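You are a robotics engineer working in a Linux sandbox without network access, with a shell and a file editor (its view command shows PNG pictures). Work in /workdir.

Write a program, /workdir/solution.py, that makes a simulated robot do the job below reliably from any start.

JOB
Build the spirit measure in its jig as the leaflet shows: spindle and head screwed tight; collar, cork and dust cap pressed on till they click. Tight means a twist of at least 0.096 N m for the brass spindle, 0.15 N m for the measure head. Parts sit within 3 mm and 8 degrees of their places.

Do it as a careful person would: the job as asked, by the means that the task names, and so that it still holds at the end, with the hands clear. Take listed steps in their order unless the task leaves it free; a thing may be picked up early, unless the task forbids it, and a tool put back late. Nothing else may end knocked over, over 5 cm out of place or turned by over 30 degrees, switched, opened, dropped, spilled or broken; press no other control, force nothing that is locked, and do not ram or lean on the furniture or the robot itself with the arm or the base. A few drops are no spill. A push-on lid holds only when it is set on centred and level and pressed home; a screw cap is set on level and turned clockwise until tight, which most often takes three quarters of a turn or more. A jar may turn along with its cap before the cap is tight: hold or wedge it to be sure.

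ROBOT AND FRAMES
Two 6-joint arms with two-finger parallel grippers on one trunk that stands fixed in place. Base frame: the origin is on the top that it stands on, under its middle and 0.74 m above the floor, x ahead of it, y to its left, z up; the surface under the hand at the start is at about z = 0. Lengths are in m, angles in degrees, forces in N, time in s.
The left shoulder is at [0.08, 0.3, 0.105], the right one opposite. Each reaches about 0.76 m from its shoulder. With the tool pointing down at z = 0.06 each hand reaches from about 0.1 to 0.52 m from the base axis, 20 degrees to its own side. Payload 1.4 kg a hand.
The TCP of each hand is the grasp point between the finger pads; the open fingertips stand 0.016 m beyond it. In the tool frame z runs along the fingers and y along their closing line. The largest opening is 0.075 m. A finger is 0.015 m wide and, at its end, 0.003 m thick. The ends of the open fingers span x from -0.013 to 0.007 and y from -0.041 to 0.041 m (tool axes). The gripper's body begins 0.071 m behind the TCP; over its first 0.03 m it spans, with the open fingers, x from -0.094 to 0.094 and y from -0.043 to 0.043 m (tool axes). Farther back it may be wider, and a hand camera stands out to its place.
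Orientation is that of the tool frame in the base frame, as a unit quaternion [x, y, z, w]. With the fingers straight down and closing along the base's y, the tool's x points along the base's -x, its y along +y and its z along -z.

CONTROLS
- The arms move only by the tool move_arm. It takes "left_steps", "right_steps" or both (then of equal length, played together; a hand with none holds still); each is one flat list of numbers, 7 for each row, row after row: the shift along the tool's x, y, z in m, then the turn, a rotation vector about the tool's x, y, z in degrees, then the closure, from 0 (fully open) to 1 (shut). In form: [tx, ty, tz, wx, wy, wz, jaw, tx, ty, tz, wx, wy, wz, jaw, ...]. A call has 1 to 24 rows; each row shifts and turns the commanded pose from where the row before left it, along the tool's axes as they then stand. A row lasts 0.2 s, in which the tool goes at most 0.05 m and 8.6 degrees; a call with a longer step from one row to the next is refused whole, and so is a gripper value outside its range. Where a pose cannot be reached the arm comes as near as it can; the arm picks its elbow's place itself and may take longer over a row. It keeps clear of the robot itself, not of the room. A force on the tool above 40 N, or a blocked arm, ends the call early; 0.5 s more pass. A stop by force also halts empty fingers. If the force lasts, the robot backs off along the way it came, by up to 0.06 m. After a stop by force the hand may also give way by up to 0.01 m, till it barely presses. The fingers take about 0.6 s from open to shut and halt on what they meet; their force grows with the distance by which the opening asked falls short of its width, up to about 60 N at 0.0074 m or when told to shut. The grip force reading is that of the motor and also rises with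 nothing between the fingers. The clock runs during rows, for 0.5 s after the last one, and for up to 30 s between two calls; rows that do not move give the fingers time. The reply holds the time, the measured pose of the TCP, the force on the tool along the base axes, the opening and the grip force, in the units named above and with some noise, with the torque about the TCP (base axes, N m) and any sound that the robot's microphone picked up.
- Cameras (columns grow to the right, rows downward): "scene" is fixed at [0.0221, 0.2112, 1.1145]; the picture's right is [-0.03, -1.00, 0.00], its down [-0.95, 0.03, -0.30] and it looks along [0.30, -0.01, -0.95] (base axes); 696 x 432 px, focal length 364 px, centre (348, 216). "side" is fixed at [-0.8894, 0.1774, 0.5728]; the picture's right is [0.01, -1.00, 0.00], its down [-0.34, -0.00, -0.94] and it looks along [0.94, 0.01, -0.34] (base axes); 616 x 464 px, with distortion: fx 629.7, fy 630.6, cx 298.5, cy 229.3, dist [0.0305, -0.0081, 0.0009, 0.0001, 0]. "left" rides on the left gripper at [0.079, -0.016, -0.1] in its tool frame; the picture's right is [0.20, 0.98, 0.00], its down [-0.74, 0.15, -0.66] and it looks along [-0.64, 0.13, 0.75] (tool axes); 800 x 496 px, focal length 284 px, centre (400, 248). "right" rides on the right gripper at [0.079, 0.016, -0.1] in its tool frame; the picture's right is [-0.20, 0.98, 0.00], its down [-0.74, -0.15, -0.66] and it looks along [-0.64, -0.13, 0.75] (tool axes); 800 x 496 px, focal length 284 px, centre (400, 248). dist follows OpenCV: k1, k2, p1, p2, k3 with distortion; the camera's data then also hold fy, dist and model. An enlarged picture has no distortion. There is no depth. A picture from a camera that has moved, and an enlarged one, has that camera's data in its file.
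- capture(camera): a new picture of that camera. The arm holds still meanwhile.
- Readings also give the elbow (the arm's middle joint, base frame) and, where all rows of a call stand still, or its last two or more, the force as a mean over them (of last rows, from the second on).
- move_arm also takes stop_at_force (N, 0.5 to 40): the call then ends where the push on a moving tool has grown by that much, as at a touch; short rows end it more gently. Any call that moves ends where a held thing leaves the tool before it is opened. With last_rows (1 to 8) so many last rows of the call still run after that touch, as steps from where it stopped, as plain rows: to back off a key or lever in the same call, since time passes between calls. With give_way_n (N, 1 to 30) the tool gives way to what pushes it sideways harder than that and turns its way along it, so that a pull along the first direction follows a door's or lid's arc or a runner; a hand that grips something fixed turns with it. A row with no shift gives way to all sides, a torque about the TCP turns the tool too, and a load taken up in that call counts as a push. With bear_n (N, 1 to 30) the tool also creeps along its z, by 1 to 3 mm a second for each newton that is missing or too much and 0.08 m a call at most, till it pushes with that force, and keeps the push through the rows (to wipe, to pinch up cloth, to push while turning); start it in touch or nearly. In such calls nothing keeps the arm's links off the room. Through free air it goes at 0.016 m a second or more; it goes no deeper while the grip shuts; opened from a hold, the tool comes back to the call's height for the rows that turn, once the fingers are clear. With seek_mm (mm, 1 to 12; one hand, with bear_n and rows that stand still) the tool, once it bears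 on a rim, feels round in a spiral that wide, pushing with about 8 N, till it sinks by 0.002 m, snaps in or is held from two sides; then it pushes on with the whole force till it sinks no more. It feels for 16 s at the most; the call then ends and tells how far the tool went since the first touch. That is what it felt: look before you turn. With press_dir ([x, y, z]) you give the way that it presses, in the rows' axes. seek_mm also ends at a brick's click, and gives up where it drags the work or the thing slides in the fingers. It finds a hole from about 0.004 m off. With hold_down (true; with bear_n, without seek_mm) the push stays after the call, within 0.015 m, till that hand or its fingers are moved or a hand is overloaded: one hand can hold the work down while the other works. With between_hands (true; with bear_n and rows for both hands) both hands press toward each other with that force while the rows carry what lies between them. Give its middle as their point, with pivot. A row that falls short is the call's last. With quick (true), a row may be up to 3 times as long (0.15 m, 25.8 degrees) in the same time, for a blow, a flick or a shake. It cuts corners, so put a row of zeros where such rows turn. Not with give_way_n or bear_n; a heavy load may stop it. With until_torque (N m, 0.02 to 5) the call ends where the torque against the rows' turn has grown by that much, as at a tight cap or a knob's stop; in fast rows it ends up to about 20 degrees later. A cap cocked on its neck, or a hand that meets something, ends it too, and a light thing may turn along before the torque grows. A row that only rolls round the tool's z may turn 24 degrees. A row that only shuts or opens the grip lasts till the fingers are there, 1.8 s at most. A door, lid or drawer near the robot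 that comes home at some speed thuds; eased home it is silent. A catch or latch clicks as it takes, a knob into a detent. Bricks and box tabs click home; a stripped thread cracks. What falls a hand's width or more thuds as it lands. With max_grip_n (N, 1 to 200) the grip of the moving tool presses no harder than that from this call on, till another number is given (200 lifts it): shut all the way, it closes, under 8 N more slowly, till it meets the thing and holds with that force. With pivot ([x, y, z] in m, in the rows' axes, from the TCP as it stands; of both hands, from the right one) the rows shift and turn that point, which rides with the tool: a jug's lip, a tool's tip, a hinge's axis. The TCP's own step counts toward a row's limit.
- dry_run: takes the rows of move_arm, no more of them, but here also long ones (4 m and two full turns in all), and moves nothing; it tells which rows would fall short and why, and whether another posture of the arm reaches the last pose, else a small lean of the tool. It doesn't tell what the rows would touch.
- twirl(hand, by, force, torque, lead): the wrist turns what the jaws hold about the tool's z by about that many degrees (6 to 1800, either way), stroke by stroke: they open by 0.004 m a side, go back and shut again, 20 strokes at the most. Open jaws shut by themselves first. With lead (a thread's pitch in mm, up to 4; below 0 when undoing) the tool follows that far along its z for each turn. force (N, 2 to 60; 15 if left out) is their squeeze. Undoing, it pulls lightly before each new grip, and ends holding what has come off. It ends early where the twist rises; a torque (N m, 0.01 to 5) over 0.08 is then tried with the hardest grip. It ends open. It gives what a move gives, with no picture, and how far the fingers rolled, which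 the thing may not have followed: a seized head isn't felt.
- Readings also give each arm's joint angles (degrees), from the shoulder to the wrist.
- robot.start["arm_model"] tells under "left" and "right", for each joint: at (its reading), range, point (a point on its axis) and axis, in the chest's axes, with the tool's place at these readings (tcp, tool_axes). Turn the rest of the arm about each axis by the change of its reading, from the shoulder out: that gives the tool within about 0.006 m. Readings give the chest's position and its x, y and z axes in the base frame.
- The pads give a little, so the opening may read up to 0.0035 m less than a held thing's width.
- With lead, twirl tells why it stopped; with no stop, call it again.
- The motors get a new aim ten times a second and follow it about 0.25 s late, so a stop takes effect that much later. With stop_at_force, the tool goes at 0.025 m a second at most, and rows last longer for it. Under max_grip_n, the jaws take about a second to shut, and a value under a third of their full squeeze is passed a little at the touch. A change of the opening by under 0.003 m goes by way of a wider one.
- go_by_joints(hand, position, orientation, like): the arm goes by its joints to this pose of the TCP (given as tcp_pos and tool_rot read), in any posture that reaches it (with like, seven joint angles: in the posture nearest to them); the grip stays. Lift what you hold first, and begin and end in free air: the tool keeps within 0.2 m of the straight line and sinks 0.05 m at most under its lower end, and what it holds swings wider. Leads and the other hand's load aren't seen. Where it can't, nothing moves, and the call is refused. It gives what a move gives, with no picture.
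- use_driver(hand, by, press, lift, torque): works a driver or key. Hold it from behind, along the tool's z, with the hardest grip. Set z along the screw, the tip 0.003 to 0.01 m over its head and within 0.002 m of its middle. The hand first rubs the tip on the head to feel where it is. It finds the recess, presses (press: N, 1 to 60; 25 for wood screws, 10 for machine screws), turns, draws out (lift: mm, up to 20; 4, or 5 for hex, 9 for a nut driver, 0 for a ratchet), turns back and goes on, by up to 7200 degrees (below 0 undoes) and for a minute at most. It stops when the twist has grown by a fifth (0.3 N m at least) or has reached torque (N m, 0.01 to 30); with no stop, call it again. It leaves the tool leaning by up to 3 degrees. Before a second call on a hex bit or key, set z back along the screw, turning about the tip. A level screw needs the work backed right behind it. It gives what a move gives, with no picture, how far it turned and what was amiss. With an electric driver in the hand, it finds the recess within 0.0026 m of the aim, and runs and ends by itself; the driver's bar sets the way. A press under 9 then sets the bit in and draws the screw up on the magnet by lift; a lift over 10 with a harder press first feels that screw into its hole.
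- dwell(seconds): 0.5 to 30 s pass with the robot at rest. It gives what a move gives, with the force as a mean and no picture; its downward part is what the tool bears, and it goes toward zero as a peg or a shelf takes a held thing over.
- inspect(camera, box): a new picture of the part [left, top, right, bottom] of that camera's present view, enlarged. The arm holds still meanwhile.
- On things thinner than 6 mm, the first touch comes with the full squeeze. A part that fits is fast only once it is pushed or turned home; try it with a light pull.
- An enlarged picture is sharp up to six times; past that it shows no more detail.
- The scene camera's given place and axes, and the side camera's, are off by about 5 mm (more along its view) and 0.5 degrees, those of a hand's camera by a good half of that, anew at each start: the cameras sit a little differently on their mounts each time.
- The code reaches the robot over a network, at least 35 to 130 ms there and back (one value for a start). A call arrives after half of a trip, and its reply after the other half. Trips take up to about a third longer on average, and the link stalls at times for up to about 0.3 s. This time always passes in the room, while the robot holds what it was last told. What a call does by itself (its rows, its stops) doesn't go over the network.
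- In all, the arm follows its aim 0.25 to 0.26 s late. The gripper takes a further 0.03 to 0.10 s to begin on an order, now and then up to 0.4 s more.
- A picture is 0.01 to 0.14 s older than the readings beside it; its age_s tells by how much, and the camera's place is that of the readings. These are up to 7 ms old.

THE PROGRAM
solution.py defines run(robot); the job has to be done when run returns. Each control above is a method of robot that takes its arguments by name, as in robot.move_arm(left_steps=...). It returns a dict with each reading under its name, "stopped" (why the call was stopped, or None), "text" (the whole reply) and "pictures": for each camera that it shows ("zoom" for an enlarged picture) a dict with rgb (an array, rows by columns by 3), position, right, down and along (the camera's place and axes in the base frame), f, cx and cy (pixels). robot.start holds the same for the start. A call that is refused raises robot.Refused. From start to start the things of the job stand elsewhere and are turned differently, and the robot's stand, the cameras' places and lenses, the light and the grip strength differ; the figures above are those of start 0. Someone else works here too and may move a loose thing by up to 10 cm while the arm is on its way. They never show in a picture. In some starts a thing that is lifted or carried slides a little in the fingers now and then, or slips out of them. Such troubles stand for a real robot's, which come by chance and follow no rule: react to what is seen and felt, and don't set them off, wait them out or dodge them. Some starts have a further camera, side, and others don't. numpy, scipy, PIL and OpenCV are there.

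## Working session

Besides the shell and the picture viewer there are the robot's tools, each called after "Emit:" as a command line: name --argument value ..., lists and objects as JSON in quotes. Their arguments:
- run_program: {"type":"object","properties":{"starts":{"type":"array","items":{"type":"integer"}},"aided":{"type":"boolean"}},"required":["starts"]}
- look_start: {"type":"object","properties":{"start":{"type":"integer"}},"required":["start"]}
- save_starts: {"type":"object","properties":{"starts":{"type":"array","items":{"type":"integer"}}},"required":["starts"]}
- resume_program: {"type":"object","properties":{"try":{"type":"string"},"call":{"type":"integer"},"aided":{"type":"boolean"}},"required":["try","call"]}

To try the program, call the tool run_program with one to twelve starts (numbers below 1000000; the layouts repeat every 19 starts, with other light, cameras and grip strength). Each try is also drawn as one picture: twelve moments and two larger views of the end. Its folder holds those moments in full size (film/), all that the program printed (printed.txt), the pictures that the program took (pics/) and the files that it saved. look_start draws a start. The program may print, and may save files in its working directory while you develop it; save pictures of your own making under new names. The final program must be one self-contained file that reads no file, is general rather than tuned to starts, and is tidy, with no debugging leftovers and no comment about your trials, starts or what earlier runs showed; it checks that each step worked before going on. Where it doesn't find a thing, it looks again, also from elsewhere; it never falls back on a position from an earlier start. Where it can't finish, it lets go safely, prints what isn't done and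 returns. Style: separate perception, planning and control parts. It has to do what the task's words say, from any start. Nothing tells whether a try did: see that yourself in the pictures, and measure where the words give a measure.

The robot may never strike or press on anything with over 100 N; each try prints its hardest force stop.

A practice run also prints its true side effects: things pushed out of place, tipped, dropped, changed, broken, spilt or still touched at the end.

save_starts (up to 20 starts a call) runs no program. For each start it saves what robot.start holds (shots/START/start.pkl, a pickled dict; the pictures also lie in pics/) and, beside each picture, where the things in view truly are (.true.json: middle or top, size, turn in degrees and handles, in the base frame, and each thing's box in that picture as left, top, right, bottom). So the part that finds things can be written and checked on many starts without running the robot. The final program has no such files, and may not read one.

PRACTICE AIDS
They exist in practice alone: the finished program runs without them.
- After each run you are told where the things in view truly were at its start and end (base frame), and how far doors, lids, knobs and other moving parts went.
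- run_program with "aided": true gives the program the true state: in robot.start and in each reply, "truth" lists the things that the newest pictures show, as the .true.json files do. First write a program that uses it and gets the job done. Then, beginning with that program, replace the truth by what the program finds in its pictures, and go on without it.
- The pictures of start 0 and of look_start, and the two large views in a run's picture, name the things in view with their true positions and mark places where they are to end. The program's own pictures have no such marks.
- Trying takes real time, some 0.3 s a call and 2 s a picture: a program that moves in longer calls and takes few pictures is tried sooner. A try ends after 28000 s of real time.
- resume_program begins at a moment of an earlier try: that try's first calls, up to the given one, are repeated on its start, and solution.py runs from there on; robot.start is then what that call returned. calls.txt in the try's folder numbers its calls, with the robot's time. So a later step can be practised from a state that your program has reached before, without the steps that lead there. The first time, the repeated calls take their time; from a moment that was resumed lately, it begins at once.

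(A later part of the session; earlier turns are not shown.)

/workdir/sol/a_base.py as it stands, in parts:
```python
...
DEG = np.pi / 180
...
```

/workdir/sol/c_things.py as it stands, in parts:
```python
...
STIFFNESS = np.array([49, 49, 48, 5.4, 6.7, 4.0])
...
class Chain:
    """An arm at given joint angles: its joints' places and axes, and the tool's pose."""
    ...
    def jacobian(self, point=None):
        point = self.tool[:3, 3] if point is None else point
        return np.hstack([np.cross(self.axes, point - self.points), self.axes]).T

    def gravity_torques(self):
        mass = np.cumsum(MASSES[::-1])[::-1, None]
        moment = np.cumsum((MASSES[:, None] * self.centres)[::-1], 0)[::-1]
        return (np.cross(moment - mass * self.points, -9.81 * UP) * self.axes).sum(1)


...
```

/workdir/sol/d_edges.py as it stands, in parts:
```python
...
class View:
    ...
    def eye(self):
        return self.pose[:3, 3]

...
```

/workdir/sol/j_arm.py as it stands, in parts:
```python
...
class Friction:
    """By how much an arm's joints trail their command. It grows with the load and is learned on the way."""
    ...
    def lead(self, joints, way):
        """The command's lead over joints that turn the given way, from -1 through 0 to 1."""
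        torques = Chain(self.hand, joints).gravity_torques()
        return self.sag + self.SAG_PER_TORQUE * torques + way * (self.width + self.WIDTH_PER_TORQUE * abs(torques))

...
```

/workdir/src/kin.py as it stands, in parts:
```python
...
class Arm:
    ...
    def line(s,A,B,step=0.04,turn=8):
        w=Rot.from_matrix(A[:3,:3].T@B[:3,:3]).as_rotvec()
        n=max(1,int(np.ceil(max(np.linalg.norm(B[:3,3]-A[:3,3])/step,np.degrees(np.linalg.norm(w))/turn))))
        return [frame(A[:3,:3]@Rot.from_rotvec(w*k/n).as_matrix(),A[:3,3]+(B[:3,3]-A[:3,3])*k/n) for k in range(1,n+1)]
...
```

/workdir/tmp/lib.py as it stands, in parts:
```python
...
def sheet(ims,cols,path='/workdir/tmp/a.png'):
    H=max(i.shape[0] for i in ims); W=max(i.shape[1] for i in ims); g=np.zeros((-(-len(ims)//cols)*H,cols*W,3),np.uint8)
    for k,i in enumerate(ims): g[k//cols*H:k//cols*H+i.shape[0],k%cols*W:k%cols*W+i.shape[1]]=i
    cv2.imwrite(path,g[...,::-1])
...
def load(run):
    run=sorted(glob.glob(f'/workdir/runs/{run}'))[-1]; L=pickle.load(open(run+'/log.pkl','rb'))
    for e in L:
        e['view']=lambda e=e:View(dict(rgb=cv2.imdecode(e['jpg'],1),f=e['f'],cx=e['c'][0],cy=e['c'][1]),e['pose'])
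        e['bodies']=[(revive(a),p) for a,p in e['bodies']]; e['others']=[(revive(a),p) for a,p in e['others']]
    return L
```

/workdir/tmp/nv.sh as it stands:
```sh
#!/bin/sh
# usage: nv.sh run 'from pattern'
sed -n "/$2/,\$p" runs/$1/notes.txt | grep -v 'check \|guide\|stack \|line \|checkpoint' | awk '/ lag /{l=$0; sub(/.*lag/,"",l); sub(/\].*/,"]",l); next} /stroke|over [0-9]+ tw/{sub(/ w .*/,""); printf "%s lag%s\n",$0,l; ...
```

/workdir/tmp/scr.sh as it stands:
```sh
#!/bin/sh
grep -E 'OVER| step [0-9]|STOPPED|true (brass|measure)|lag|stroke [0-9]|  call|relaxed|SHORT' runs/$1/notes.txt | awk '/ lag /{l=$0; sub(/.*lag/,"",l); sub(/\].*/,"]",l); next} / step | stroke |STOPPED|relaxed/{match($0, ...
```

```bash
cd /workdir; tmp/scr.sh 014_start13 | sed -n '1,1p;22,70p'
```

```text
   10 OVER {'use': {'until_torque': 0.06}}
  471 stroke 1800 twist -0.008 h 59.86 off [-2.63 -0.44] lag [-0.04 -0.23  0.05 -0.1  -0.73  0.07] T[0.1, -0.04, 0.09]
  483    true brass spindle [0.061, 0.114] yaw 96.00 t 0 
  486 stroke 1980 twist 0.006 h 59.82 off [-1.6  -1.74] lag [ 0.14  0.2  -0.34  0.5  -0.34  0.31] T[-0.05, 0.15, 0.15]
  488 step 2080 twist -0.037 base 0.000 h 59.50 off [-1.8  -1.55] lag [ 0.04  0.1  -0.27  0.43 -0.67 -0.33] T[0.03, -0.11, 0.11]
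  490 step 2090 twist -0.027 base -0.037 h 59.50 off [-1.59 -1.45] lag [-0.13  0.09 -0.26  0.38 -0.81 -0.23] T[0.12, -0.05, 0.1]
  491 step 2100 twist -0.016 base -0.032 h 59.53 off [-1.91 -1.79] lag [ 0.09 -0.31  0.14  0.02 -0.57  0.02] T[0.11, -0.06, 0.09]
  492 step 2110 twist -0.017 base -0.027 h 59.55 off [-1.78 -1.75] lag [ 0.03 -0.34  0.18 -0.   -0.61  0.03] T[0.12, -0.08, 0.09]
  494 step 2120 twist 0.001 base -0.022 h 59.63 off [-1.96 -1.67] lag [ 0.07 -0.35  0.21 -0.03 -0.54  0.31] T[0.06, -0.09, 0.07]
  495 step 2130 twist -0.003 base -0.017 h 59.64 off [-1.86 -1.46] lag [ 0.12 -0.3   0.17 -0.03 -0.48  0.22] T[0.04, -0.07, 0.16]
  496 step 2140 twist -0.006 base -0.016 h 59.49 off [-1.89 -1.11] lag [ 0.03 -0.23  0.07 -0.   -0.6   0.11] T[0.02, -0.06, 0.11]
  498 step 2150 twist 0.036 base -0.006 h 59.29 off [-1.94 -0.83] lag [ 0.01 -0.3   0.1   0.02 -0.52  0.7 ] T[0.1, -0.01, 0.21]
  499 step 2160 twist 0.069 base -0.003 h 59.32 off [-1.74 -0.49] lag [-0.12 -0.08 -0.13  0.24 -0.53  0.89] T[0.09, -0.03, 0.26]
  499    true brass spindle [0.06, 0.114] yaw -83.00 t 0 
  500 step 2165 twist 0.071 base -0.003 h 59.39 off [-1.03  0.31] lag [-0.26 -0.29  0.12 -0.03 -0.34  1.16] T[0.0, -0.09, 0.38]
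  500    true brass spindle [0.06, 0.113] yaw -86.00 t 0 
  502 step 2170 twist 0.066 base -0.003 h 59.51 off [-0.24  0.99] lag [-0.11 -0.37  0.21 -0.16 -0.07  1.19] T[-0.03, -0.18, 0.32]
  502    true brass spindle [0.06, 0.113] yaw -86.00 t 0 
  503 step 2175 twist 0.062 base -0.003 h 59.47 off [-0.05  1.19] lag [-0.19 -0.22  0.03 -0.05 -0.04  0.99] T[-0.07, -0.15, 0.31]
  503    true brass spindle [0.06, 0.113] yaw -86.00 t 0 
  514    true brass spindle [0.06, 0.114] yaw -86.00 t 0 
  515   call 331 move_arm stopped in row 3 (right hand): the torque grew by the amount asked; the commande []
  516 STOPPED h 59.37 off [ 0.4  -1.23] lag [-0.19 -0.22  0.03 -0.05 -0.04  0.99] T[-0.01, -0.04, -0.03]
  516    true brass spindle [0.06, 0.113] yaw -85.00 t 0 
  517 step 2185 twist 0.036 base -0.003 h 59.53 off [-0.66 -1.76] lag [ 0.07  0.28 -0.39  0.46 -0.29  0.96] T[0.04, 0.17, 0.25]
  518 step 2195 twist 0.093 base 0.001 h 59.46 off [-1.34 -1.99] lag [-0.07  0.15 -0.27  0.21 -0.54  1.62] T[0.02, 0.15, 0.41]
  518    true brass spindle [0.06, 0.113] yaw -86.00 t 0 
  520 step 2200 twist 0.072 base 0.001 h 59.45 off [-1.52 -2.07] lag [-0.12  0.11 -0.23  0.23 -0.62  1.3 ] T[0.0, 0.15, 0.42]
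  520    true brass spindle [0.06, 0.113] yaw -86.00 t 0 
  521 step 2205 twist 0.043 base 0.001 h 59.44 off [-1.03 -1.89] lag [-0.12  0.25 -0.38  0.45 -0.53  1.06] T[0.02, 0.15, 0.3]
  521    true brass spindle [0.06, 0.113] yaw -86.00 t 0 
  522 step 2215 twist 0.067 base 0.036 h 59.22 off [-1.63 -1.67] lag [-0.03  0.2  -0.37  0.32 -0.44  1.36] T[0.1, 0.17, 0.33]
  524 step 2225 twist 0.066 base 0.036 h 59.12 off [-0.96 -1.98] lag [ 0.08  0.24 -0.44  0.55 -0.13  1.35] T[0.03, 0.13, 0.34]
  525 step 2235 twist 0.077 base 0.043 h 59.16 off [-1.48 -1.84] lag [-0.04  0.14 -0.31  0.38 -0.37  1.42] T[-0.01, 0.15, 0.38]
  526 step 2245 twist 0.115 base 0.066 h 59.25 off [-1.33 -2.22] lag [ 0.1   0.03 -0.17  0.35 -0.05  1.84] T[0.01, 0.13, 0.41]
  528 step 2255 twist 0.083 base 0.067 h 59.12 off [-1.56 -2.06] lag [-0.01  0.04 -0.21  0.41 -0.33  1.41] T[0.02, 0.11, 0.33]
  529 step 2265 twist 0.121 base 0.077 h 59.04 off [-1.73 -1.95] lag [-0.03 -0.03 -0.15  0.43 -0.25  1.9 ] T[-0.02, 0.1, 0.38]
  530 step 2275 twist 0.067 base 0.083 h 59.15 off [-1.91 -1.97] lag [-0.02 -0.05 -0.1   0.36 -0.48  1.15] T[0.09, -0.11, 0.29]
  532 step 2285 twist 0.114 base 0.083 h 58.91 off [-1.99 -1.75] lag [-0.01 -0.07 -0.14  0.4  -0.32  1.75] T[0.09, -0.08, 0.48]
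  533 step 2295 twist 0.061 base 0.114 h 58.81 off [-2.02 -1.41] lag [-0.02 -0.47  0.25 -0.05 -0.46  1.17] T[0.14, -0.05, 0.3]
  534 step 2305 twist 0.114 base 0.083 h 58.72 off [-1.89 -1.04] lag [ 0.04 -0.31  0.05  0.19 -0.19  1.78] T[0.07, -0.03, 0.42]
  536 step 2315 twist 0.089 base 0.114 h 58.72 off [-2.02 -1.37] lag [ 0.15 -0.4   0.17  0.13 -0.21  1.51] T[0.09, -0.06, 0.38]
  537 step 2325 twist 0.081 base 0.089 h 58.76 off [-1.99 -0.73] lag [ 0.16 -0.51  0.3  -0.07 -0.25  1.55] T[0.19, -0.09, 0.34]
  538 step 2335 twist 0.104 base 0.089 h 58.69 off [-1.68 -0.41] lag [ 0.03 -0.37  0.14  0.1  -0.33  1.7 ] T[0.25, -0.04, 0.34]
  540 step 2345 twist 0.095 base 0.089 h 58.59 off [-1.48 -0.08] lag [-0.04 -0.25 -0.01  0.17 -0.35  1.43] T[0.13, 0.01, 0.32]
  541 step 2355 twist 0.099 base 0.095 h 58.65 off [-1.66  0.16] lag [-0.21 -0.31  0.07  0.06 -0.5   1.54] T[0.21, -0.05, 0.43]
  554    true brass spindle [0.06, 0.114] yaw -86.00 t 0 
  555 step 2365 twist 0.089 base 0.095 h 59.40 off [-0.75 -1.8 ] lag [ 0.11 -0.02 -0.09  0.1  -0.27  1.34] T[0.1, 0.17, 0.32]
  557 step 2375 twist 0.093 base 0.095 h 59.30 off [-1.54 -1.82] lag [-0.05  0.03 -0.16  0.08 -0.56  1.48] T[0.03, 0.12, 0.42]
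  558 step 2385 twist 0.108 base 0.095 h 59.21 off [-1.27 -1.87] lag [-0.12 -0.15  0.03 -0.05 -0.55  1.54] T[0.09, 0.13, 0.35]
```

```bash
cd /workdir; python - <<'E'
exec(open('tmp/lib.py').read())
A=[];B=[];G=[]
for r in glob.glob('runs/014_start*'):
    for d in pickle.load(open(r+'/data.pkl','rb')):
        if d[0]!='call': continue
        _,t,h,c,q,F,T,o=d
        ch=Chain(h,q); tau=-ch.jacobian().T@np.r_[F,T]
        A.append(c-q);B.append(tau);G.append(ch.gravity_torques())
A,B,G=map(np.array,(A,B,G)); print(len(A))
for j in range(6):
    m=abs(A[:,j])<25*DEG
    X=np.c_[A[m,j],np.ones(m.sum()),G[m,j]]; k=np.linalg.lstsq(X,B[m,j],rcond=None)[0]; res=B[m,j]-X@k
    big=m&(abs(A[:,j])>np.percentile(abs(A[:,j]),98))
    print(j,k,'res',res.std(),'tau std',B[m,j].std(),'big ratio',np.median(B[big,j]/A[big,j]),'at',np.median(abs(A[big,j]))/DEG)
E
tmp/nv.sh 014_start12 '===== copper' | head -60
```

```text
2222
0 [ 2.37 -0.06  0.  ] res 0.27827844763234205 tau std 0.28201078863812334 big ratio 3.2867364857821686 at 2.372368992867373
1 [-1.02  0.17 -0.03] res 0.6303252576516593 tau std 0.6334778454863764 big ratio -0.9335913347896629 at 5.335917038527713
2 [24.68 -2.91  0.46] res 1.2766041744449346 tau std 1.4154926286346607 big ratio 8.935818180515618 at 6.3849356341069905
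3 [-14.55  -0.41   0.41] res 0.9760221986499698 tau std 1.0530382944327332 big ratio -0.0026395647589915745 at 7.431493371033422
4 [ 2.48  0.02 -0.24] res 0.13438477598999762 tau std 0.14506020367508835 big ratio 2.483008115561475 at 2.129122489301319
5 [ 3.16  0.08 -4.47] res 0.19819748502289697 tau std 0.24317558335286915 big ratio 1.2272066060127313 at 12.131842205159984
  812 ===== copper collar
  812 grasp right 18.00 -12.40
[156]   818 locate copper collar 0.71 [ 2.04  6.15 -1.67] z -1.67
[157]   818 locate copper collar 0.78 [-0.04 -0.15  0.01] z -1.66
  818 reach [  0.77   7.54 -65.79]
[158]   821 locate copper collar 0.75 [-0.4   1.17  0.12] z -1.54
  821 reach [-2.78  1.82 -1.12]
  823 reach [1.34 0.87 0.54]
  825 shut copper collar 37.20 16.70
[159]   827 held copper collar 0.94 [ 2.01 -0.12 20.33] [-0.37 -0.12 -0.15] [-17.01   0.8 ]
  842 dip h 118.30 off [-0.33 -0.03] lean 1.44 w 37.20 [-2.8, -1.7, -0.9]
  842 seen h 118.91 off [-0.27  0.62] lean 1.00 w 37.20 [-2.8, -1.7, -0.9]
  846   call 553 move_arm None ['heard: snap']
  846 lower h 117.18 off [-0.52  0.83] lean 1.27 w 37.20 [-3.9, -1.8, 0.9]
  849 eased h 117.32 off [-0.6   0.73] lean 1.28 w 36.60 [-1.8, -0.5, 0.6]
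[164]   852 seat copper collar 0.90 [  0.35  -0.13 117.5 ] [ 0.27 -0.11]
  852    true copper collar [0.118, 0.13] yaw -162.00 tilt 0 [0.4, -0.166]
  852 ===== tapered cork
  852 grasp right 18.00 51.97
[165]   858 locate tapered cork 0.79 [ 2.72  9.63 -2.27] z -2.27
[166]   858 locate tapered cork 0.85 [-0.43 -0.42  0.41] z -1.86
  858 reach [  7.12   3.53 -63.85]
[167]   861 locate tapered cork 0.73 [-0.67 -0.11  1.05] z -0.81
  861 reach [-1.55  0.19  0.59]
  864 shut tapered cork 21.80 16.30
[168]   866 held tapered cork 0.76 [ 5.49 -0.32 20.76] [-0.13 -0.32 -0.16] [-18.01  -1.08]
  885 dip h 146.84 off [-1.33  1.1 ] lean 2.06 w 21.70 [-2.3, -1.1, -0.6]
  885 seen h 146.79 off [-1.11  1.03] lean 2.14 w 21.70 [-2.3, -1.1, -0.6]
  888 lower h 127.64 off [-0.34  0.56] lean 0.08 w 21.70 [3.2, 1.4, 1.3]
  890 press 4 h 126.80 off [-0.42 -0.03] lean 0.18 w 21.50 [1.6, -0.4, 4.2]
  891   call 586 move_arm None ['heard: snap']
  891 press 8 h 124.75 off [ 0.2 -0.8] lean 0.54 w 21.50 [1.5, 0.9, 10.7]
  892 eased h 125.85 off [ 0.35 -0.04] lean 0.37 w 21.50 [-3.5, -0.8, 0.6]
[173]   895 seat tapered cork 0.85 [ -0.07  -0.73 127.55] [0.4  0.07]
  895    true tapered cork [0.13, 0.158] yaw -58.00 tilt 0 [0.399, -0.166]
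  895 ===== dust cap
  895 grasp right 18.00 25.00
[174]   901 locate dust cap 0.82 [ 1.52  7.09 -0.32] z -0.32
[175]   901 locate dust cap 0.81 [-0.18 -0.08  0.24] z -0.08
  901 reach [  3.84   6.65 -63.35]
[176]   904 locate dust cap 0.70 [-0.18  0.01  0.19] z 0.11
  904 reach [-0.68 -0.76  0.03]
  907 shut dust cap 14.90 18.30
[177]   909 held dust cap 0.94 [ 4.68 -0.11 20.65] [ 0.02 -0.11 -0.12] [-17.85  -0.04]
  922 dip h 160.22 off [-1.15  0.82] lean 1.47 w 14.90 [-6.3, -2.9, -2.4]
  922 seen h 160.80 off [-0.58  1.16] lean 1.07 w 14.90 [-6.3, -2.9, -2.4]
  925 lower h 157.53 off [ 1.07 -0.51] lean 0.22 w 14.90 [0.0, -0.4, -0.9]
  927 press 4 h 156.90 off [ 1.33 -0.81] lean 0.05 w 14.80 [2.3, 1.1, 5.0]
  928 press 8 h 155.64 off [ 1.41 -1.49] lean 0.22 w 14.80 [2.6, 1.7, 11.9]
  929   call 615 move_arm None ['heard: snap']
  929 press 12 h 154.20 off [ 1.78 -2.31] lean 0.58 w 14.80 [-1.7, -0.5, 15.2]
  930 eased h 155.70 off [ 1.42 -1.48] lean 0.19 w 14.80 [-1.8, -0.6, 1.5]
[182]   933 seat dust cap 0.93 [  0.28  -0.18 156.23] [0.12 0.11]
  933    true dust cap [0.158, 0.172] yaw -82.00 tilt 0 [0.399, -0.166]
  940    true push bar [0.02, 0.069] yaw 135.00 tilt 0 [0.399, -0.166]
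  940    true return spring [0.034, 0.052] yaw -149.00 tilt 0 [0.399, -0.166]
  940    true chrome housing [0.052, 0.073] yaw 93.00 tilt 0 [0.399, -0.166]
  940    true brass spindle [0.06, 0.113] yaw -57.00 tilt 0 [0.399, -0.166]
  940    true red seal [0.06, 0.065] yaw -61.00 tilt 0 [0.399, -0.166]
  940    true sight tube [0.064, 0.098] yaw -10.00 tilt 0 [0.399, -0.166]
```

```bash
cd /workdir; python - <<'E'
exec(open('tmp/lib.py').read())
A=[];B=[];G=[]
for r in glob.glob('runs/014_start*'):
    for d in pickle.load(open(r+'/data.pkl','rb')):
        if d[0]!='call': continue
        _,t,h,c,q,F,T,o=d
        if abs(c-q)[[0,5]].max()>7*DEG or abs(c-q)[:3].max()>9*DEG: continue
        ch=Chain(h,q); tau=-ch.jacobian().T@np.r_[F,T]
        A.append(c-q);B.append(tau);G.append(ch.gravity_torques())
A,B,G=map(np.array,(A,B,G)); print(len(A))
ims=[]
for j in range(6):
    im=np.full((330,400,3),255,np.uint8); sx=200/(np.array([2,6,6,12,3,6])[j]); sy=160/np.array([2,7,7,2.5,.6,1.2])[j]
    cv2.line(im,(0,165),(400,165),(200,200,200)); cv2.line(im,(200,0),(200,330),(200,200,200))
    for K,col in ((STIFFNESS[j],(255,0,0)),([80,80,80,10,10,10][j],(0,160,0))): cv2.line(im,(0,int(165+200/sx*DEG*K*sy)),(400,int(165-200/sx*DEG*K*sy)),col)
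    for a,b in zip(A[:,j],B[:,j]): cv2.circle(im,(int(200+a/DEG*sx),int(165-b*sy)),1,(0,0,0),-1)
    ims.append(im)
sheet(ims,3)
E
```

```text
2126
```

View /workdir/tmp/a.png

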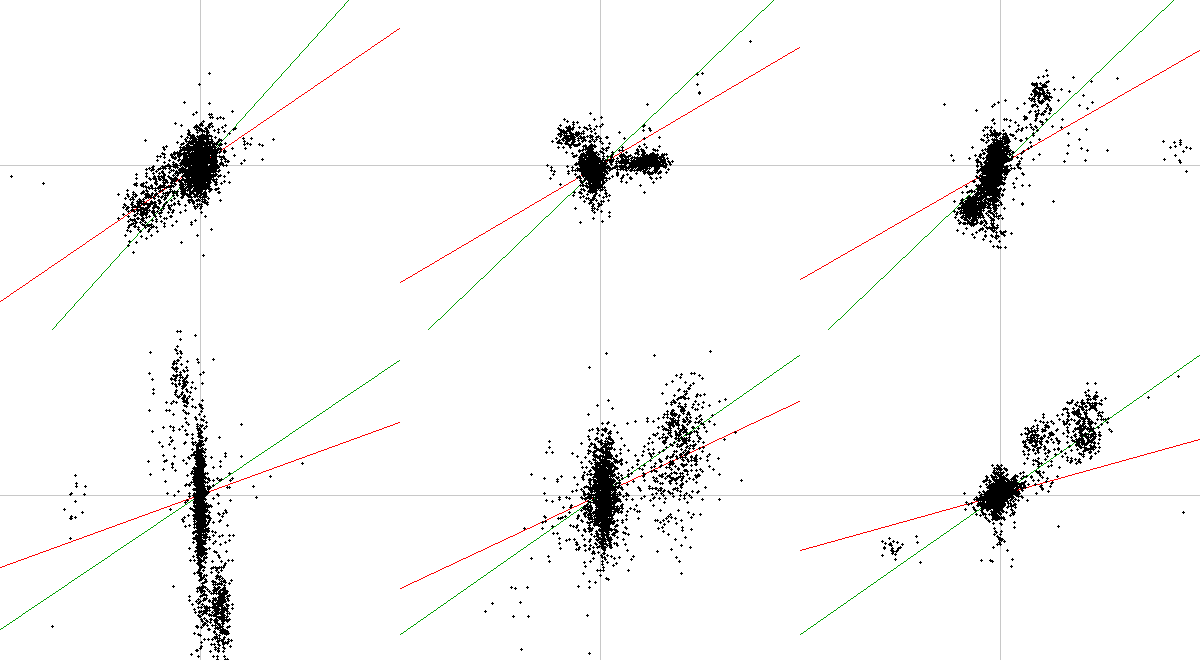

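```bash
cd /workdir; python - <<'E'
exec(open('tmp/lib.py').read())
D=[]
for r in glob.glob('runs/014_start*'):
    for d in pickle.load(open(r+'/data.pkl','rb')):
        if d[0]!='call': continue
        _,t,h,c,q,F,T,o=d
        if abs(c-q)[[0,5]].max()>7*DEG or abs(c-q)[:3].max()>9*DEG: continue
        ch=Chain(h,q); D.append((ch.jacobian(),c-q-Friction(h).lead(q,0),np.r_[F,T]))
J=np.array([d[0] for d in D]); E=np.array([d[1] for d in D]); W=np.array([d[2] for d in D])
def model(K,lam,wt):
    S=np.r_[1,1,1,wt,wt,wt]; Js=J*S[:,None]
    return -np.linalg.solve(Js@Js.transpose(0,2,1)+lam*np.eye(6),(Js@(E*K)[...,None]))[...,0]*S
for K in (STIFFNESS,np.array([80,80,80,10,10,10])):
  for lam,wt in ((1e-9,1),(1e-3,1),(1e-2,1),(1e-6,1e-4)):
    M=model(K,lam,wt); print(K[0],lam,wt,'res',(M-W).std(0),'slope',(M*W).sum(0)/(M*M).sum(0))
print(W.std(0))
def f(x): return ((model(x[:6],np.exp(x[6]),np.exp(x[7]))-W)/[1,1,1,.1,.1,.1]).ravel()
s=least_squares(f,np.r_[80,80,80,10,10,10,-7,0],loss='soft_l1'); print(s.x,np.exp(s.x[6:])*1000,f(s.x).reshape(-1,6).std(0))
def g(x): return (model(x[:6],np.exp(x[6]),np.exp(x[7]))-W)[:,:3].ravel()
s=least_squares(g,np.r_[80,80,80,10,10,10,-7,0],loss='soft_l1'); print(s.x,np.exp(s.x[6:])*1000,g(s.x).reshape(-1,3).std(0))
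def g(x): return (model(x[:6],np.exp(x[6]),np.exp(x[7]))-W)[:,3:].ravel()*10
s=least_squares(g,np.r_[80,80,80,10,10,10,-7,0],loss='soft_l1'); print(s.x,np.exp(s.x[6:])*1000,g(s.x).reshape(-1,3).std(0))
E
```

```text
49.0 1e-09 1 res [4.   2.1  2.75 0.72 1.22 0.12] slope [0.49 0.55 0.28 0.04 0.02 0.64]
49.0 0.001 1 res [2.38 1.85 2.35 0.63 0.87 0.1 ] slope [0.85 0.64 0.36 0.05 0.04 0.8 ]
49.0 0.01 1 res [2.2  1.58 1.87 0.36 0.54 0.08] slope [1.32 1.02 0.52 0.1  0.07 1.17]
49.0 1e-06 0.0001 res [3.   1.87 2.47 0.07 0.07 0.14] slope [  2.78   1.63   0.17  15.95  15.92 124.62]
80 1e-09 1 res [6.56 3.55 4.54 1.23 2.04 0.22] slope [0.3  0.33 0.17 0.03 0.02 0.35]
80 0.001 1 res [3.73 3.02 3.81 1.07 1.47 0.18] slope [0.52 0.38 0.21 0.03 0.03 0.41]
80 0.01 1 res [2.21 1.89 2.62 0.63 0.93 0.12] slope [0.8  0.61 0.3  0.06 0.04 0.54]
80 1e-06 0.0001 res [2.6  1.77 3.51 0.07 0.07 0.13] slope [ 1.71  0.99  0.11  9.03  9.55 59.96]
[3.81 2.25 1.92 0.07 0.07 0.14]
[ 62.45  -7.78  17.4  -53.61   0.3    7.4   37.01 -39.18] [1.19e+19 9.69e-15] [3.81 2.25 1.92 0.71 0.73 1.36]
[134.47  26.97 199.23 -78.45  22.35 381.02  -2.05 -22.4 ] [128.61   0.  ] [2.42 2.75 1.85]
[ 78.07  42.1   71.96 -27.04   6.36   8.8  119.73 -24.42] [9.99e+54 2.47e-08] [0.71 0.73 1.36]
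```

```bash
cd /workdir; python - <<'E'
exec(open('tmp/lib.py').read())
K=np.array([80,80,80,10,10,10])
for r in glob.glob('runs/014_start*'):
    for d in pickle.load(open(r+'/data.pkl','rb')):
        if d[0]!='call': continue
        _,t,h,c,q,F,T,o=d
        if F[2]>7 and abs(c-q)[0]<3*DEG:
            ch=Chain(h,q); e=c-q-Friction(h).lead(q,0); print(r[-7:],'%.0f'%t,'read',F,T,'lag',e/DEG,'implied',-np.linalg.solve(ch.jacobian().T,K*e), 'Kfit',-ch.jacobian().T@np.r_[F,T]/e)
E
for s in 0 7; do tmp/nv.sh 014_start$s '===== copper' | grep -v 'locate\|reach\|held\|shut\|grasp' | head -36; done
```

```text
_start0 958 read [-0.6, 0.0, 9.2] [-0.04, 0.01, 0.0] lag [ 0.06  3.21  2.53  4.28 -0.32  0.18] implied [-1.84  0.32 10.95 -0.18 -0.66  0.05] Kfit [73.17 56.29 59.16  3.9  23.62 12.98]
_start0 1012 read [1.1, -0.6, 11.4] [0.02, -0.13, -0.01] lag [ 0.07  3.31  1.98  1.53 -0.45  0.32] implied [-4.13  1.07  9.08 -0.35 -1.11  0.09] Kfit [57.04 68.98 95.09 22.31  8.46  0.68]
_start7 689 read [8.0, 3.3, 7.6] [0.06, 0.2, 0.16] lag [-0.44 -0.03  1.31 -1.12  1.28  1.24] implied [ 9.2   4.66  8.68 -1.    2.61  0.27] Kfit [   27.59 -4623.08   166.76  -104.13     6.38    11.01]
_start7 786 read [1.4, 0.3, 7.8] [0.05, 0.01, -0.01] lag [-0.02  1.66  1.12  1.54  0.2   0.12] implied [-1.74 -0.65  4.96  0.2  -0.48  0.02] Kfit [-246.66   90.7   131.09   24.24    6.88   -8.04]
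_start7 826 read [-1.0, -0.2, 8.8] [0.13, -0.06, 0.05] lag [-0.06  3.17  2.93  6.19  0.02  0.22] implied [-0.44 -0.04 12.04  0.11 -0.31  0.03] Kfit [121.07  56.91  53.21   4.53 306.42  -1.07]
start12 891 read [1.5, 0.9, 10.7] [-0.04, 0.1, -0.01] lag [-0.02  3.16  2.23  2.52 -0.83  0.26] implied [-2.06 -0.85 10.39  0.24 -0.66  0.05] Kfit [228.7   64.09  82.73  13.56   5.54   4.97]
start12 928 read [2.6, 1.7, 11.9] [0.01, -0.05, 0.03] lag [-0.08  3.16  2.36  2.5  -0.61  0.19] implied [-1.   -0.11 11.46  0.09 -0.36  0.02] Kfit [185.64  71.63  92.7   25.41   0.98  13.  ]
start12 929 read [-1.7, -0.5, 15.2] [0.02, 0.0, -0.03] lag [ 0.04  4.75  3.65  3.42 -0.81  0.35] implied [-0.43 -0.45 18.28  0.16 -0.24  0.04] Kfit [-32.23  64.9   59.32  -0.73   6.89  -1.7 ]
  877 ===== copper collar
  912 dip h 119.58 off [-0.42 -0.47] lean 1.18 w 36.60 [-5.7, 2.2, -1.4]
  912 seen h 119.46 off [0.09 0.06] lean 0.68 w 36.60 [-5.7, 2.2, -1.4]
  915   call 581 move_arm None ['heard: snap']
  917 lower h 117.45 off [ 0.32 -0.31] lean 0.94 w 36.60 [-3.0, 0.1, 2.1]
  920 eased h 117.45 off [-0.03 -0.2 ] lean 0.95 w 36.10 [-2.1, 0.4, 0.5]
[166]   923 seat copper collar 0.88 [ -0.12   0.65 116.92] [-0.35  0.54]
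  923    true copper collar [0.118, 0.13] yaw -90.00 tilt 0 [0.4, 0.167]
  923 ===== tapered cork
  952 dip h 147.43 off [-0.03 -1.33] lean 1.89 w 22.00 [-3.3, 0.9, -1.2]
  952 seen h 147.22 off [ 0.1  -1.12] lean 2.04 w 22.00 [-3.3, 0.9, -1.2]
  955 lower h 129.07 off [ 1.85 -0.5 ] lean 0.22 w 22.00 [0.9, -0.9, -0.8]
  957 press 4 h 127.42 off [1.68 1.44] lean 0.64 w 21.70 [-0.4, -0.5, 4.6]
  958   call 612 move_arm None ['heard: snap']
  958 press 8 h 125.50 off [1.74 2.71] lean 1.04 w 21.70 [-0.6, 0.0, 9.2]
  960 eased h 126.70 off [1.14 1.93] lean 0.76 w 21.70 [-2.1, -0.8, 1.0]
[175]   963 seat tapered cork 0.85 [  0.53  -0.34 127.21] [ 0.01 -0.31]
  963    true tapered cork [0.13, 0.158] yaw 1.00 tilt 0 [0.4, 0.167]
  963 ===== dust cap
  992 dip h 165.75 off [-0.11 -0.92] lean 0.63 w 15.20 [-9.4, 3.0, -1.0]
  995 wiggle h 166.03 off [-0.15 -1.95] lean 0.62 w 15.20 [-2.8, 1.3, 2.9] [0.06, 0.05, -0.01] [-0.01  1.8   0.11  0.02  0.    0.04]
  995 seen h 166.15 off [ 1.21 -1.15] lean 0.90 w 15.20 [-2.8, 1.3, 2.9]
  995 farther 0.23
 1003 dip h 159.08 off [-0.02 -1.8 ] lean 1.08 w 15.20 [-8.6, 3.1, -4.0]
 1003 seen h 159.38 off [ 0.4  -0.26] lean 0.50 w 15.20 [-8.6, 3.1, -4.0]
 1008 lower h 158.91 off [ 0.14 -0.87] lean 0.65 w 15.20 [-4.9, 1.1, -0.2]
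 1011 press 4 h 158.97 off [ 0.13 -0.86] lean 0.62 w 14.90 [-1.0, 0.1, 4.0]
 1012   call 649 move_arm None ['heard: snap']
 1012 press 8 h 157.00 off [0.23 0.34] lean 1.02 w 14.90 [1.1, -0.6, 11.4]
 1013 eased h 157.88 off [-0.09 -0.07] lean 0.83 w 14.90 [-1.6, -0.1, 2.9]
[186]  1016 seat dust cap 0.87 [  0.04   0.18 156.11] [0.31 0.38]
 1016    true dust cap [0.158, 0.172] yaw -44.00 tilt 0 [0.4, 0.167]
 1025    true push bar [0.02, 0.069] yaw -135.00 tilt 0 [0.4, 0.167]
 1025    true return spring [0.034, 0.052] yaw -156.00 tilt 0 [0.4, 0.166]
 1025    true chrome housing [0.052, 0.073] yaw -126.00 tilt 0 [0.4, 0.166]
 1025    true brass spindle [0.06, 0.113] yaw 8.00 tilt 0 [0.4, 0.167]
  704 ===== copper collar
  734 dip h 118.92 off [-0.82  0.45] lean 2.27 w 36.20 [-4.3, -1.3, -2.8]
  734 seen h 119.45 off [-0.37  0.26] lean 1.98 w 36.20 [-4.3, -1.3, -2.8]
  736   call 465 move_arm None ['heard: snap']
  738 lower h 117.22 off [-0.63 -0.31] lean 2.32 w 36.20 [-2.9, -1.0, 1.9]
  740 eased h 117.45 off [-0.67 -0.08] lean 2.31 w 36.10 [-1.1, -0.9, 0.7]
[141]   744 seat copper collar 0.87 [ -0.31   0.09 117.9 ] [-0.45 -0.39]
  744    true copper collar [0.118, 0.13] yaw 34.00 tilt 0 [0.399, -0.166]
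  744 ===== tapered cork
  777 dip h 146.10 off [-1.68 -0.7 ] lean 2.72 w 21.90 [-4.3, -1.1, -2.3]
  777 seen h 146.05 off [-1.65 -0.75] lean 2.49 w 21.90 [-4.3, -1.1, -2.3]
  780 lower h 134.77 off [-2.13 -0.28] lean 1.15 w 21.90 [-0.4, 0.0, 0.1]
  784 lower h 126.59 off [-3.   -0.53] lean 0.19 w 21.90 [-3.8, -1.7, -0.2]
  786   call 500 move_arm None ['heard: snap']
  786 press 4 h 125.60 off [-1.28 -0.09] lean 0.57 w 21.80 [1.4, 0.3, 7.8]
  788 eased h 126.05 off [-1.23 -0.09] lean 0.56 w 21.80 [1.4, 0.4, 4.6]
[151]   791 seat tapered cork 0.74 [ -0.7   -0.33 129.17] [-0.07 -0.42]
  791    true tapered cork [0.13, 0.158] yaw -9.00 tilt 0 [0.399, -0.166]
  791 ===== dust cap
  822 dip h 157.79 off [-1.05 -0.61] lean 1.78 w 15.10 [-5.1, -2.6, -2.9]
  822 seen h 157.63 off [-0.87 -0.01] lean 1.84 w 15.10 [-5.1, -2.6, -2.9]
  825 press 4 h 156.67 off [0.95 0.23] lean 2.26 w 14.70 [-1.0, -0.6, 3.8]
  826   call 528 move_arm None ['heard: snap']
  826 press 8 h 154.33 off [4.38 1.05] lean 3.24 w 14.70 [-1.0, -0.2, 8.8]
  827 eased h 155.86 off [3.07 0.64] lean 2.85 w 14.70 [-2.7, -1.0, 0.5]
[161]   830 seat dust cap 0.92 [ -0.49   0.1  157.11] [-0.55 -0.13]
  830    true dust cap [0.158, 0.172] yaw -54.00 tilt 0 [0.399, -0.166]
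  837    true push bar [0.02, 0.069] yaw -45.00 tilt 0 [0.399, -0.166]
  837    true return spring [0.034, 0.052] yaw 128.00 tilt 0 [0.399, -0.167]
  837    true chrome housing [0.052, 0.073] yaw -74.00 tilt 0 [0.399, -0.166]
  837    true brass spindle [0.06, 0.113] yaw -81.00 tilt 0 [0.399, -0.166]
  837    true red seal [0.06, 0.065] yaw -75.00 tilt 0 [0.398, -0.166]
  837    true sight tube [0.064, 0.098] yaw -92.00 tilt 0 [0.398, -0.166]
  837    true green seal [0.098, 0.103] yaw -85.00 tilt 0 [0.399, -0.166]
  837    true measure head [0.105, 0.167] yaw -98.00 tilt 0 [0.399, -0.166]
  837    true copper collar [0.118, 0.13] yaw 35.00 tilt 0 [0.399, -0.166]
```

```bash
cd /workdir; sed -n '/===== green/,$p' runs/014_start9/notes.txt | cut -c1-150 | grep -v checkpoint | head -50; sed -n '/===== chrome/,$p' runs/014_start15/notes.txt | cut -c1-150 | grep -v checkpoint| head -50
```

```text
  610 ===== green seal
  610 grasp right 20.00 50.56
[107]   618 locate green seal 0.87 [ 3.4  -1.18  2.68] z 15.18
[108]   618 locate green seal 0.88 [-0.03 -0.02  0.02] z 15.21
  618 reach [  0.15  -0.05 -53.97]
  620   call 389 move_arm None ["right hand out of reach, approached as far as the arm can: row 4 (row 4: the arm would meet the robot's body; "]
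  621 SHORT [-0.16  0.13  2.84 -3.24 -0.25 -0.1 ]
[109]   621 locate green seal 0.86 [0.31 0.23 0.38] z 15.59
  621 reach [  0.65  -0.1  -12.84]
  622   call 392 move_arm None ["right hand out of reach, approached as far as the arm can: row 1 (row 1: the arm would meet the robot's body; "]
  623 SHORT [-0.21  0.18  2.   -2.86 -0.25 -0.16]
[110]   623 locate green seal 0.85 [-0.08  0.02  0.01] z 15.60
  623 reach [ 2.29  0.92 -9.54]
  624   call 395 move_arm None ["right hand out of reach, approached as far as the arm can: row 1 (row 1: the arm would meet the robot's body; "]
  625 SHORT [-0.23  0.17  1.82 -2.73 -0.27 -0.16]
[111]   625 locate green seal 0.84 [-0.02 -0.12 -0.08] z 15.52
  625 reach [ 2.71  1.2  -8.57]
  627   call 398 move_arm None ["right hand out of reach, approached as far as the arm can: row 1 (row 1: the arm would meet the robot's body; "]
  627 SHORT [-0.27  0.17  1.59 -2.69 -0.27 -0.18]
[112]   627 locate green seal 0.82 [-0.32  0.1  -0.02] z 15.49
  627 reach [ 3.44  1.63 -7.46]
  629   call 401 move_arm None ["right hand out of reach, approached as far as the arm can: row 1 (row 1: the arm would meet the robot's body; "]
  630 SHORT [-0.25  0.2   1.56 -2.69 -0.26 -0.11]
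[113]   630 locate green seal 0.84 [-0.22  0.09  0.03] z 15.52
  634 shut green seal 0.00 30.60
  634 FAILURE green seal the fingers missed the green seal
  634   at [0.14 0.17 0.04] opening 0.00
  637   call 406 move_arm None ["right hand out of reach, approached as far as the arm can: row 2 (row 2: the arm would meet the robot's body; "]
  637 REFUSED it found no way there; nothing moved
  637 SHORT [ -0.02   1.26 -11.17  10.38  -0.     0.02]
[114]   637 wide
  647 SHORT [ 0.39 -0.59  2.68 -1.93 -0.31  0.69]
[115]   648 scene
  648    true green seal [0.012, 0.017] yaw -48.00 tilt 0 [0.14, 0.182]
  648 ===== green seal
  648 grasp right 20.00 50.58
[116]   664 locate green seal 0.89 [ 4.3  -1.76  2.93] z 15.43
[117]   664 locate green seal 0.87 [-0.04 -0.05  0.03] z 15.46
  664 reach [  2.33  -3.48 -51.05]
  666   call 426 move_arm None ["right hand out of reach, approached as far as the arm can: row 4 (row 4: the arm would meet the robot's body; "]
  667 SHORT [-0.05 -0.01  2.54 -2.97  0.1   0.36]
[118]   667 locate green seal 0.89 [-0.65 -0.11 -0.04] z 15.42
  667 reach [  0.16   1.02 -10.64]
  669   call 429 move_arm None ["right hand out of reach, approached as far as the arm can: row 1 (row 1: the arm would meet the robot's body; "]
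  669 SHORT [-0.08 -0.06  2.65 -2.87  0.03  0.42]
[119]   669 locate green seal 0.86 [-0.8   0.04 -0.09] z 15.33
  669 reach [ -0.35   0.73 -10.64]
  671   call 432 move_arm None ["right hand out of reach, approached as far as the arm can: row 1 (row 1: the arm would meet the robot's body; "]
  672 SHORT [ 0.01 -0.05  2.67 -2.87  0.05  0.52]
[120]   672 locate green seal 0.85 [-0.   -0.16 -0.04] z 15.29
  187 ===== chrome housing
  187 grasp left 20.00 -40.95
[43]   197 locate chrome housing 0.60 [ 5.51 -2.27  2.15] z 2.65
[44]   197 locate chrome housing 0.71 [-0.2   0.11  0.26] z 2.91
  197 reach [  3.52   0.37 -60.38]
  199   call 143 move_arm None ["left hand out of reach, approached as far as the arm can: row 4 (row 4: the arm would meet the robot's body; s"]
  200 SHORT [ 0.48  1.69  5.82 -7.63 -0.23  0.24]
[45]   200 locate chrome housing 0.68 [-0.4  -0.34  0.18] z 3.09
  200 reach [  1.43  -0.13 -28.53]
  202   call 146 move_arm None ["left hand out of reach, approached as far as the arm can: row 1 (row 1: the arm would meet the robot's body; s"]
  202 SHORT [ 0.25  1.7   5.61 -7.5  -0.28  0.14]
[46]   202 locate chrome housing 0.67 [-0.22  0.18 -0.09] z 3.01
  202 reach [  1.29  -0.28 -27.77]
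  204   call 149 move_arm None ["left hand out of reach, approached as far as the arm can: row 1 (row 1: the arm would meet the robot's body; s"]
  205 SHORT [ 0.19  1.69  5.26 -7.01 -0.3   0.21]
[47]   205 locate chrome housing 0.67 [-0.1   0.   -0.05] z 2.95
  205 reach [  1.15  -0.02 -25.98]
  206   call 152 move_arm None ["left hand out of reach, approached as far as the arm can: row 1 (row 1: the arm would meet the robot's body; s"]
  207 SHORT [ 0.13  1.72  5.02 -6.99 -0.28  0.07]
[48]   207 locate chrome housing 0.69 [0.07 0.12 0.  ] z 2.95
  207 reach [  1.58  -1.05 -24.93]
  208   call 155 move_arm None ["left hand out of reach, approached as far as the arm can: row 1 (row 1: the arm would meet the robot's body; s"]
  209 SHORT [ 0.15  1.68  5.04 -6.97 -0.28  0.09]
[49]   209 locate chrome housing 0.69 [-0.07  0.01  0.01] z 2.97
  215 shut chrome housing 0.10 21.40
  215 FAILURE chrome housing the fingers missed the chrome housing
  215   at [0.03 0.15 0.05] opening 0.00
[50]   218 wide
[51]   223 scene
  223    true chrome housing [0.0, 0.021] yaw 26.00 tilt 0 [0.03, 0.145]
  223 ===== chrome housing
  223 grasp left 20.00 -40.95
[52]   230 locate chrome housing 0.58 [ 4.81 -2.7   2.43] z 2.93
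[53]   230 locate chrome housing 0.69 [-0.1   0.08  0.16] z 3.09
  230 reach [  5.6   -0.87 -60.46]
  232   call 177 move_arm None ["left hand out of reach, approached as far as the arm can: row 4 (row 4: the arm would meet the robot's body; s"]
  233 SHORT [ 0.67  1.64  5.54 -7.57  0.12  0.21]
[54]   233 locate chrome housing 0.69 [-0.24  0.32 -0.04] z 3.05
  233 reach [  1.31  -0.66 -27.42]
  235   call 180 move_arm None ["left hand out of reach, approached as far as the arm can: row 1 (row 1: the arm would meet the robot's body; s"]
  236 SHORT [ 0.56  1.58  5.47 -7.52  0.12  0.16]
[55]   236 locate chrome housing 0.69 [0.18 0.15 0.03] z 3.08
  236 reach [  1.42  -1.2  -26.89]
  237   call 183 move_arm None ["left hand out of reach, approached as far as the arm can: row 1 (row 1: the arm would meet the robot's body; s"]
  238 SHORT [ 0.52  1.53  5.35 -7.47  0.13  0.19]
[56]   238 locate chrome housing 0.67 [ 0.01 -0.03 -0.14] z 2.93
  238 reach [  1.66  -1.9  -26.13]
  240   call 186 move_arm None ["left hand out of reach, approached as far as the arm can: row 1 (row 1: the arm would meet the robot's body; s"]
  240 SHORT [ 0.54  1.58  5.37 -7.49  0.13  0.18]
[57]   240 locate chrome housing 0.68 [ 0.01 -0.02  0.01] z 2.94
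```

```bash
cd /workdir; ls runs/014_start15; grep -h "meet the robot\|out of reach" runs/01[234]_*/notes.txt | sed 's/.*\["//; s/.*\[.//' | sed 's/[0-9]\+/N/g' | sort | uniq -c; sed -n '143,146p' runs/014_start15/calls.txt | cut -c1-900; grep -c "out of reach" runs/01[34]_*/notes.txt; python - <<'E'
exec(open('tmp/lib.py').read())
for r,ts in (('014_start15',(199,210)),('014_start9',(620,640))):
    for d in pickle.load(open('runs/'+r+'/data.pkl','rb')):
        if d[0]=='call' and ts[0]<=d[1]<ts[1]: print(r,'%.0f'%d[1],d[2],'cmd',d[3]/DEG,'got',d[4]/DEG,d[7])
E
```

```text
calls.txt
ck.pkl
data.pkl
film
film.png
log.pkl
notes.txt
pics
printed.txt
solution.py
      1 left hand out of reach, approached as far as the arm can: row N (row N: joint N at its end (N is at the should']
     15 left hand out of reach, approached as far as the arm can: row N (row N: the arm would meet the robot's body; s"]
      3 right hand out of reach, approached as far as the arm can: row N (row N: joint N at its end (N is at the shoul']
      1 right hand out of reach, approached as far as the arm can: row N (row N: joint N at its end (N is at the shoulder); short by N.N m and N.N degrees)']
     18 right hand out of reach, approached as far as the arm can: row N (row N: the arm would meet the robot's body; "]
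143 199.2 s move_arm
144 200.0 s go_by_joints
145 200.1 s inspect
146 201.5 s move_arm
runs/013_start1/notes.txt:0
runs/013_start10/notes.txt:1
runs/013_start11/notes.txt:1
runs/013_start13/notes.txt:0
runs/013_start2/notes.txt:0
runs/013_start4/notes.txt:0
runs/013_start7/notes.txt:1
runs/013_start9/notes.txt:1
runs/014_start0/notes.txt:0
runs/014_start1/notes.txt:0
runs/014_start12/notes.txt:0
runs/014_start13/notes.txt:0
runs/014_start15/notes.txt:15
runs/014_start3/notes.txt:0
runs/014_start7/notes.txt:0
runs/014_start9/notes.txt:18
014_start15 199 left cmd [-104.81  -28.28  147.34   52.31  -15.91  -59.71] got [-105.24  -29.9   141.63   60.1   -15.58  -59.96] 0.0666
014_start15 202 left cmd [-104.92  -28.15  147.24   52.33  -15.98  -59.83] got [-105.22  -29.78  141.73   59.8   -15.79  -59.99] 0.0666
014_start15 204 left cmd [-105.02  -28.17  147.26   52.35  -16.03  -59.93] got [-105.19  -29.82  142.15   59.4   -15.79  -60.02] 0.0666
014_start15 206 left cmd [-105.06  -28.16  147.27   52.34  -16.03  -59.97] got [-105.3   -29.82  142.37   59.23  -15.81  -60.08] 0.0666
014_start15 208 left cmd [-105.04  -28.2   147.29   52.36  -16.03  -59.96] got [-105.18  -29.81  142.36   59.29  -15.8   -60.03] 0.0666
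014_start9 620 right cmd [81.98 41.9  66.44 52.11  7.98 30.14] got [82.03 42.   63.69 55.66  8.02 30.32] 0.0576
014_start9 622 right cmd [81.93 41.97 66.25 52.24  7.97 30.11] got [82.06 42.09 64.4  55.1   8.1  30.23] 0.0576
014_start9 624 right cmd [81.93 41.97 66.24 52.24  7.97 30.12] got [82.13 42.13 64.5  55.09  8.21 30.31] 0.0576
014_start9 627 right cmd [81.93 41.94 66.32 52.2   7.97 30.12] got [82.15 42.09 64.79 55.    8.2  30.33] 0.0576
014_start9 629 right cmd [81.97 41.96 66.29 52.22  7.99 30.16] got [82.19 42.08 64.8  55.02  8.21 30.34] 0.0576
014_start9 634 right cmd [82.22 41.77 64.74 54.89  8.24 30.31] got [82.21 42.06 64.81 55.03  8.21 30.3 ] 0.0
014_start9 636 right cmd [82.23 41.75 64.74 54.91  8.24 30.27] got [82.21 42.06 64.81 55.03  8.21 30.3 ] 0.075
014_start9 637 right cmd [82.23 42.92 49.1  69.49  8.24 30.27] got [82.23 41.97 60.33 59.24  8.21 30.28] 0.075
```

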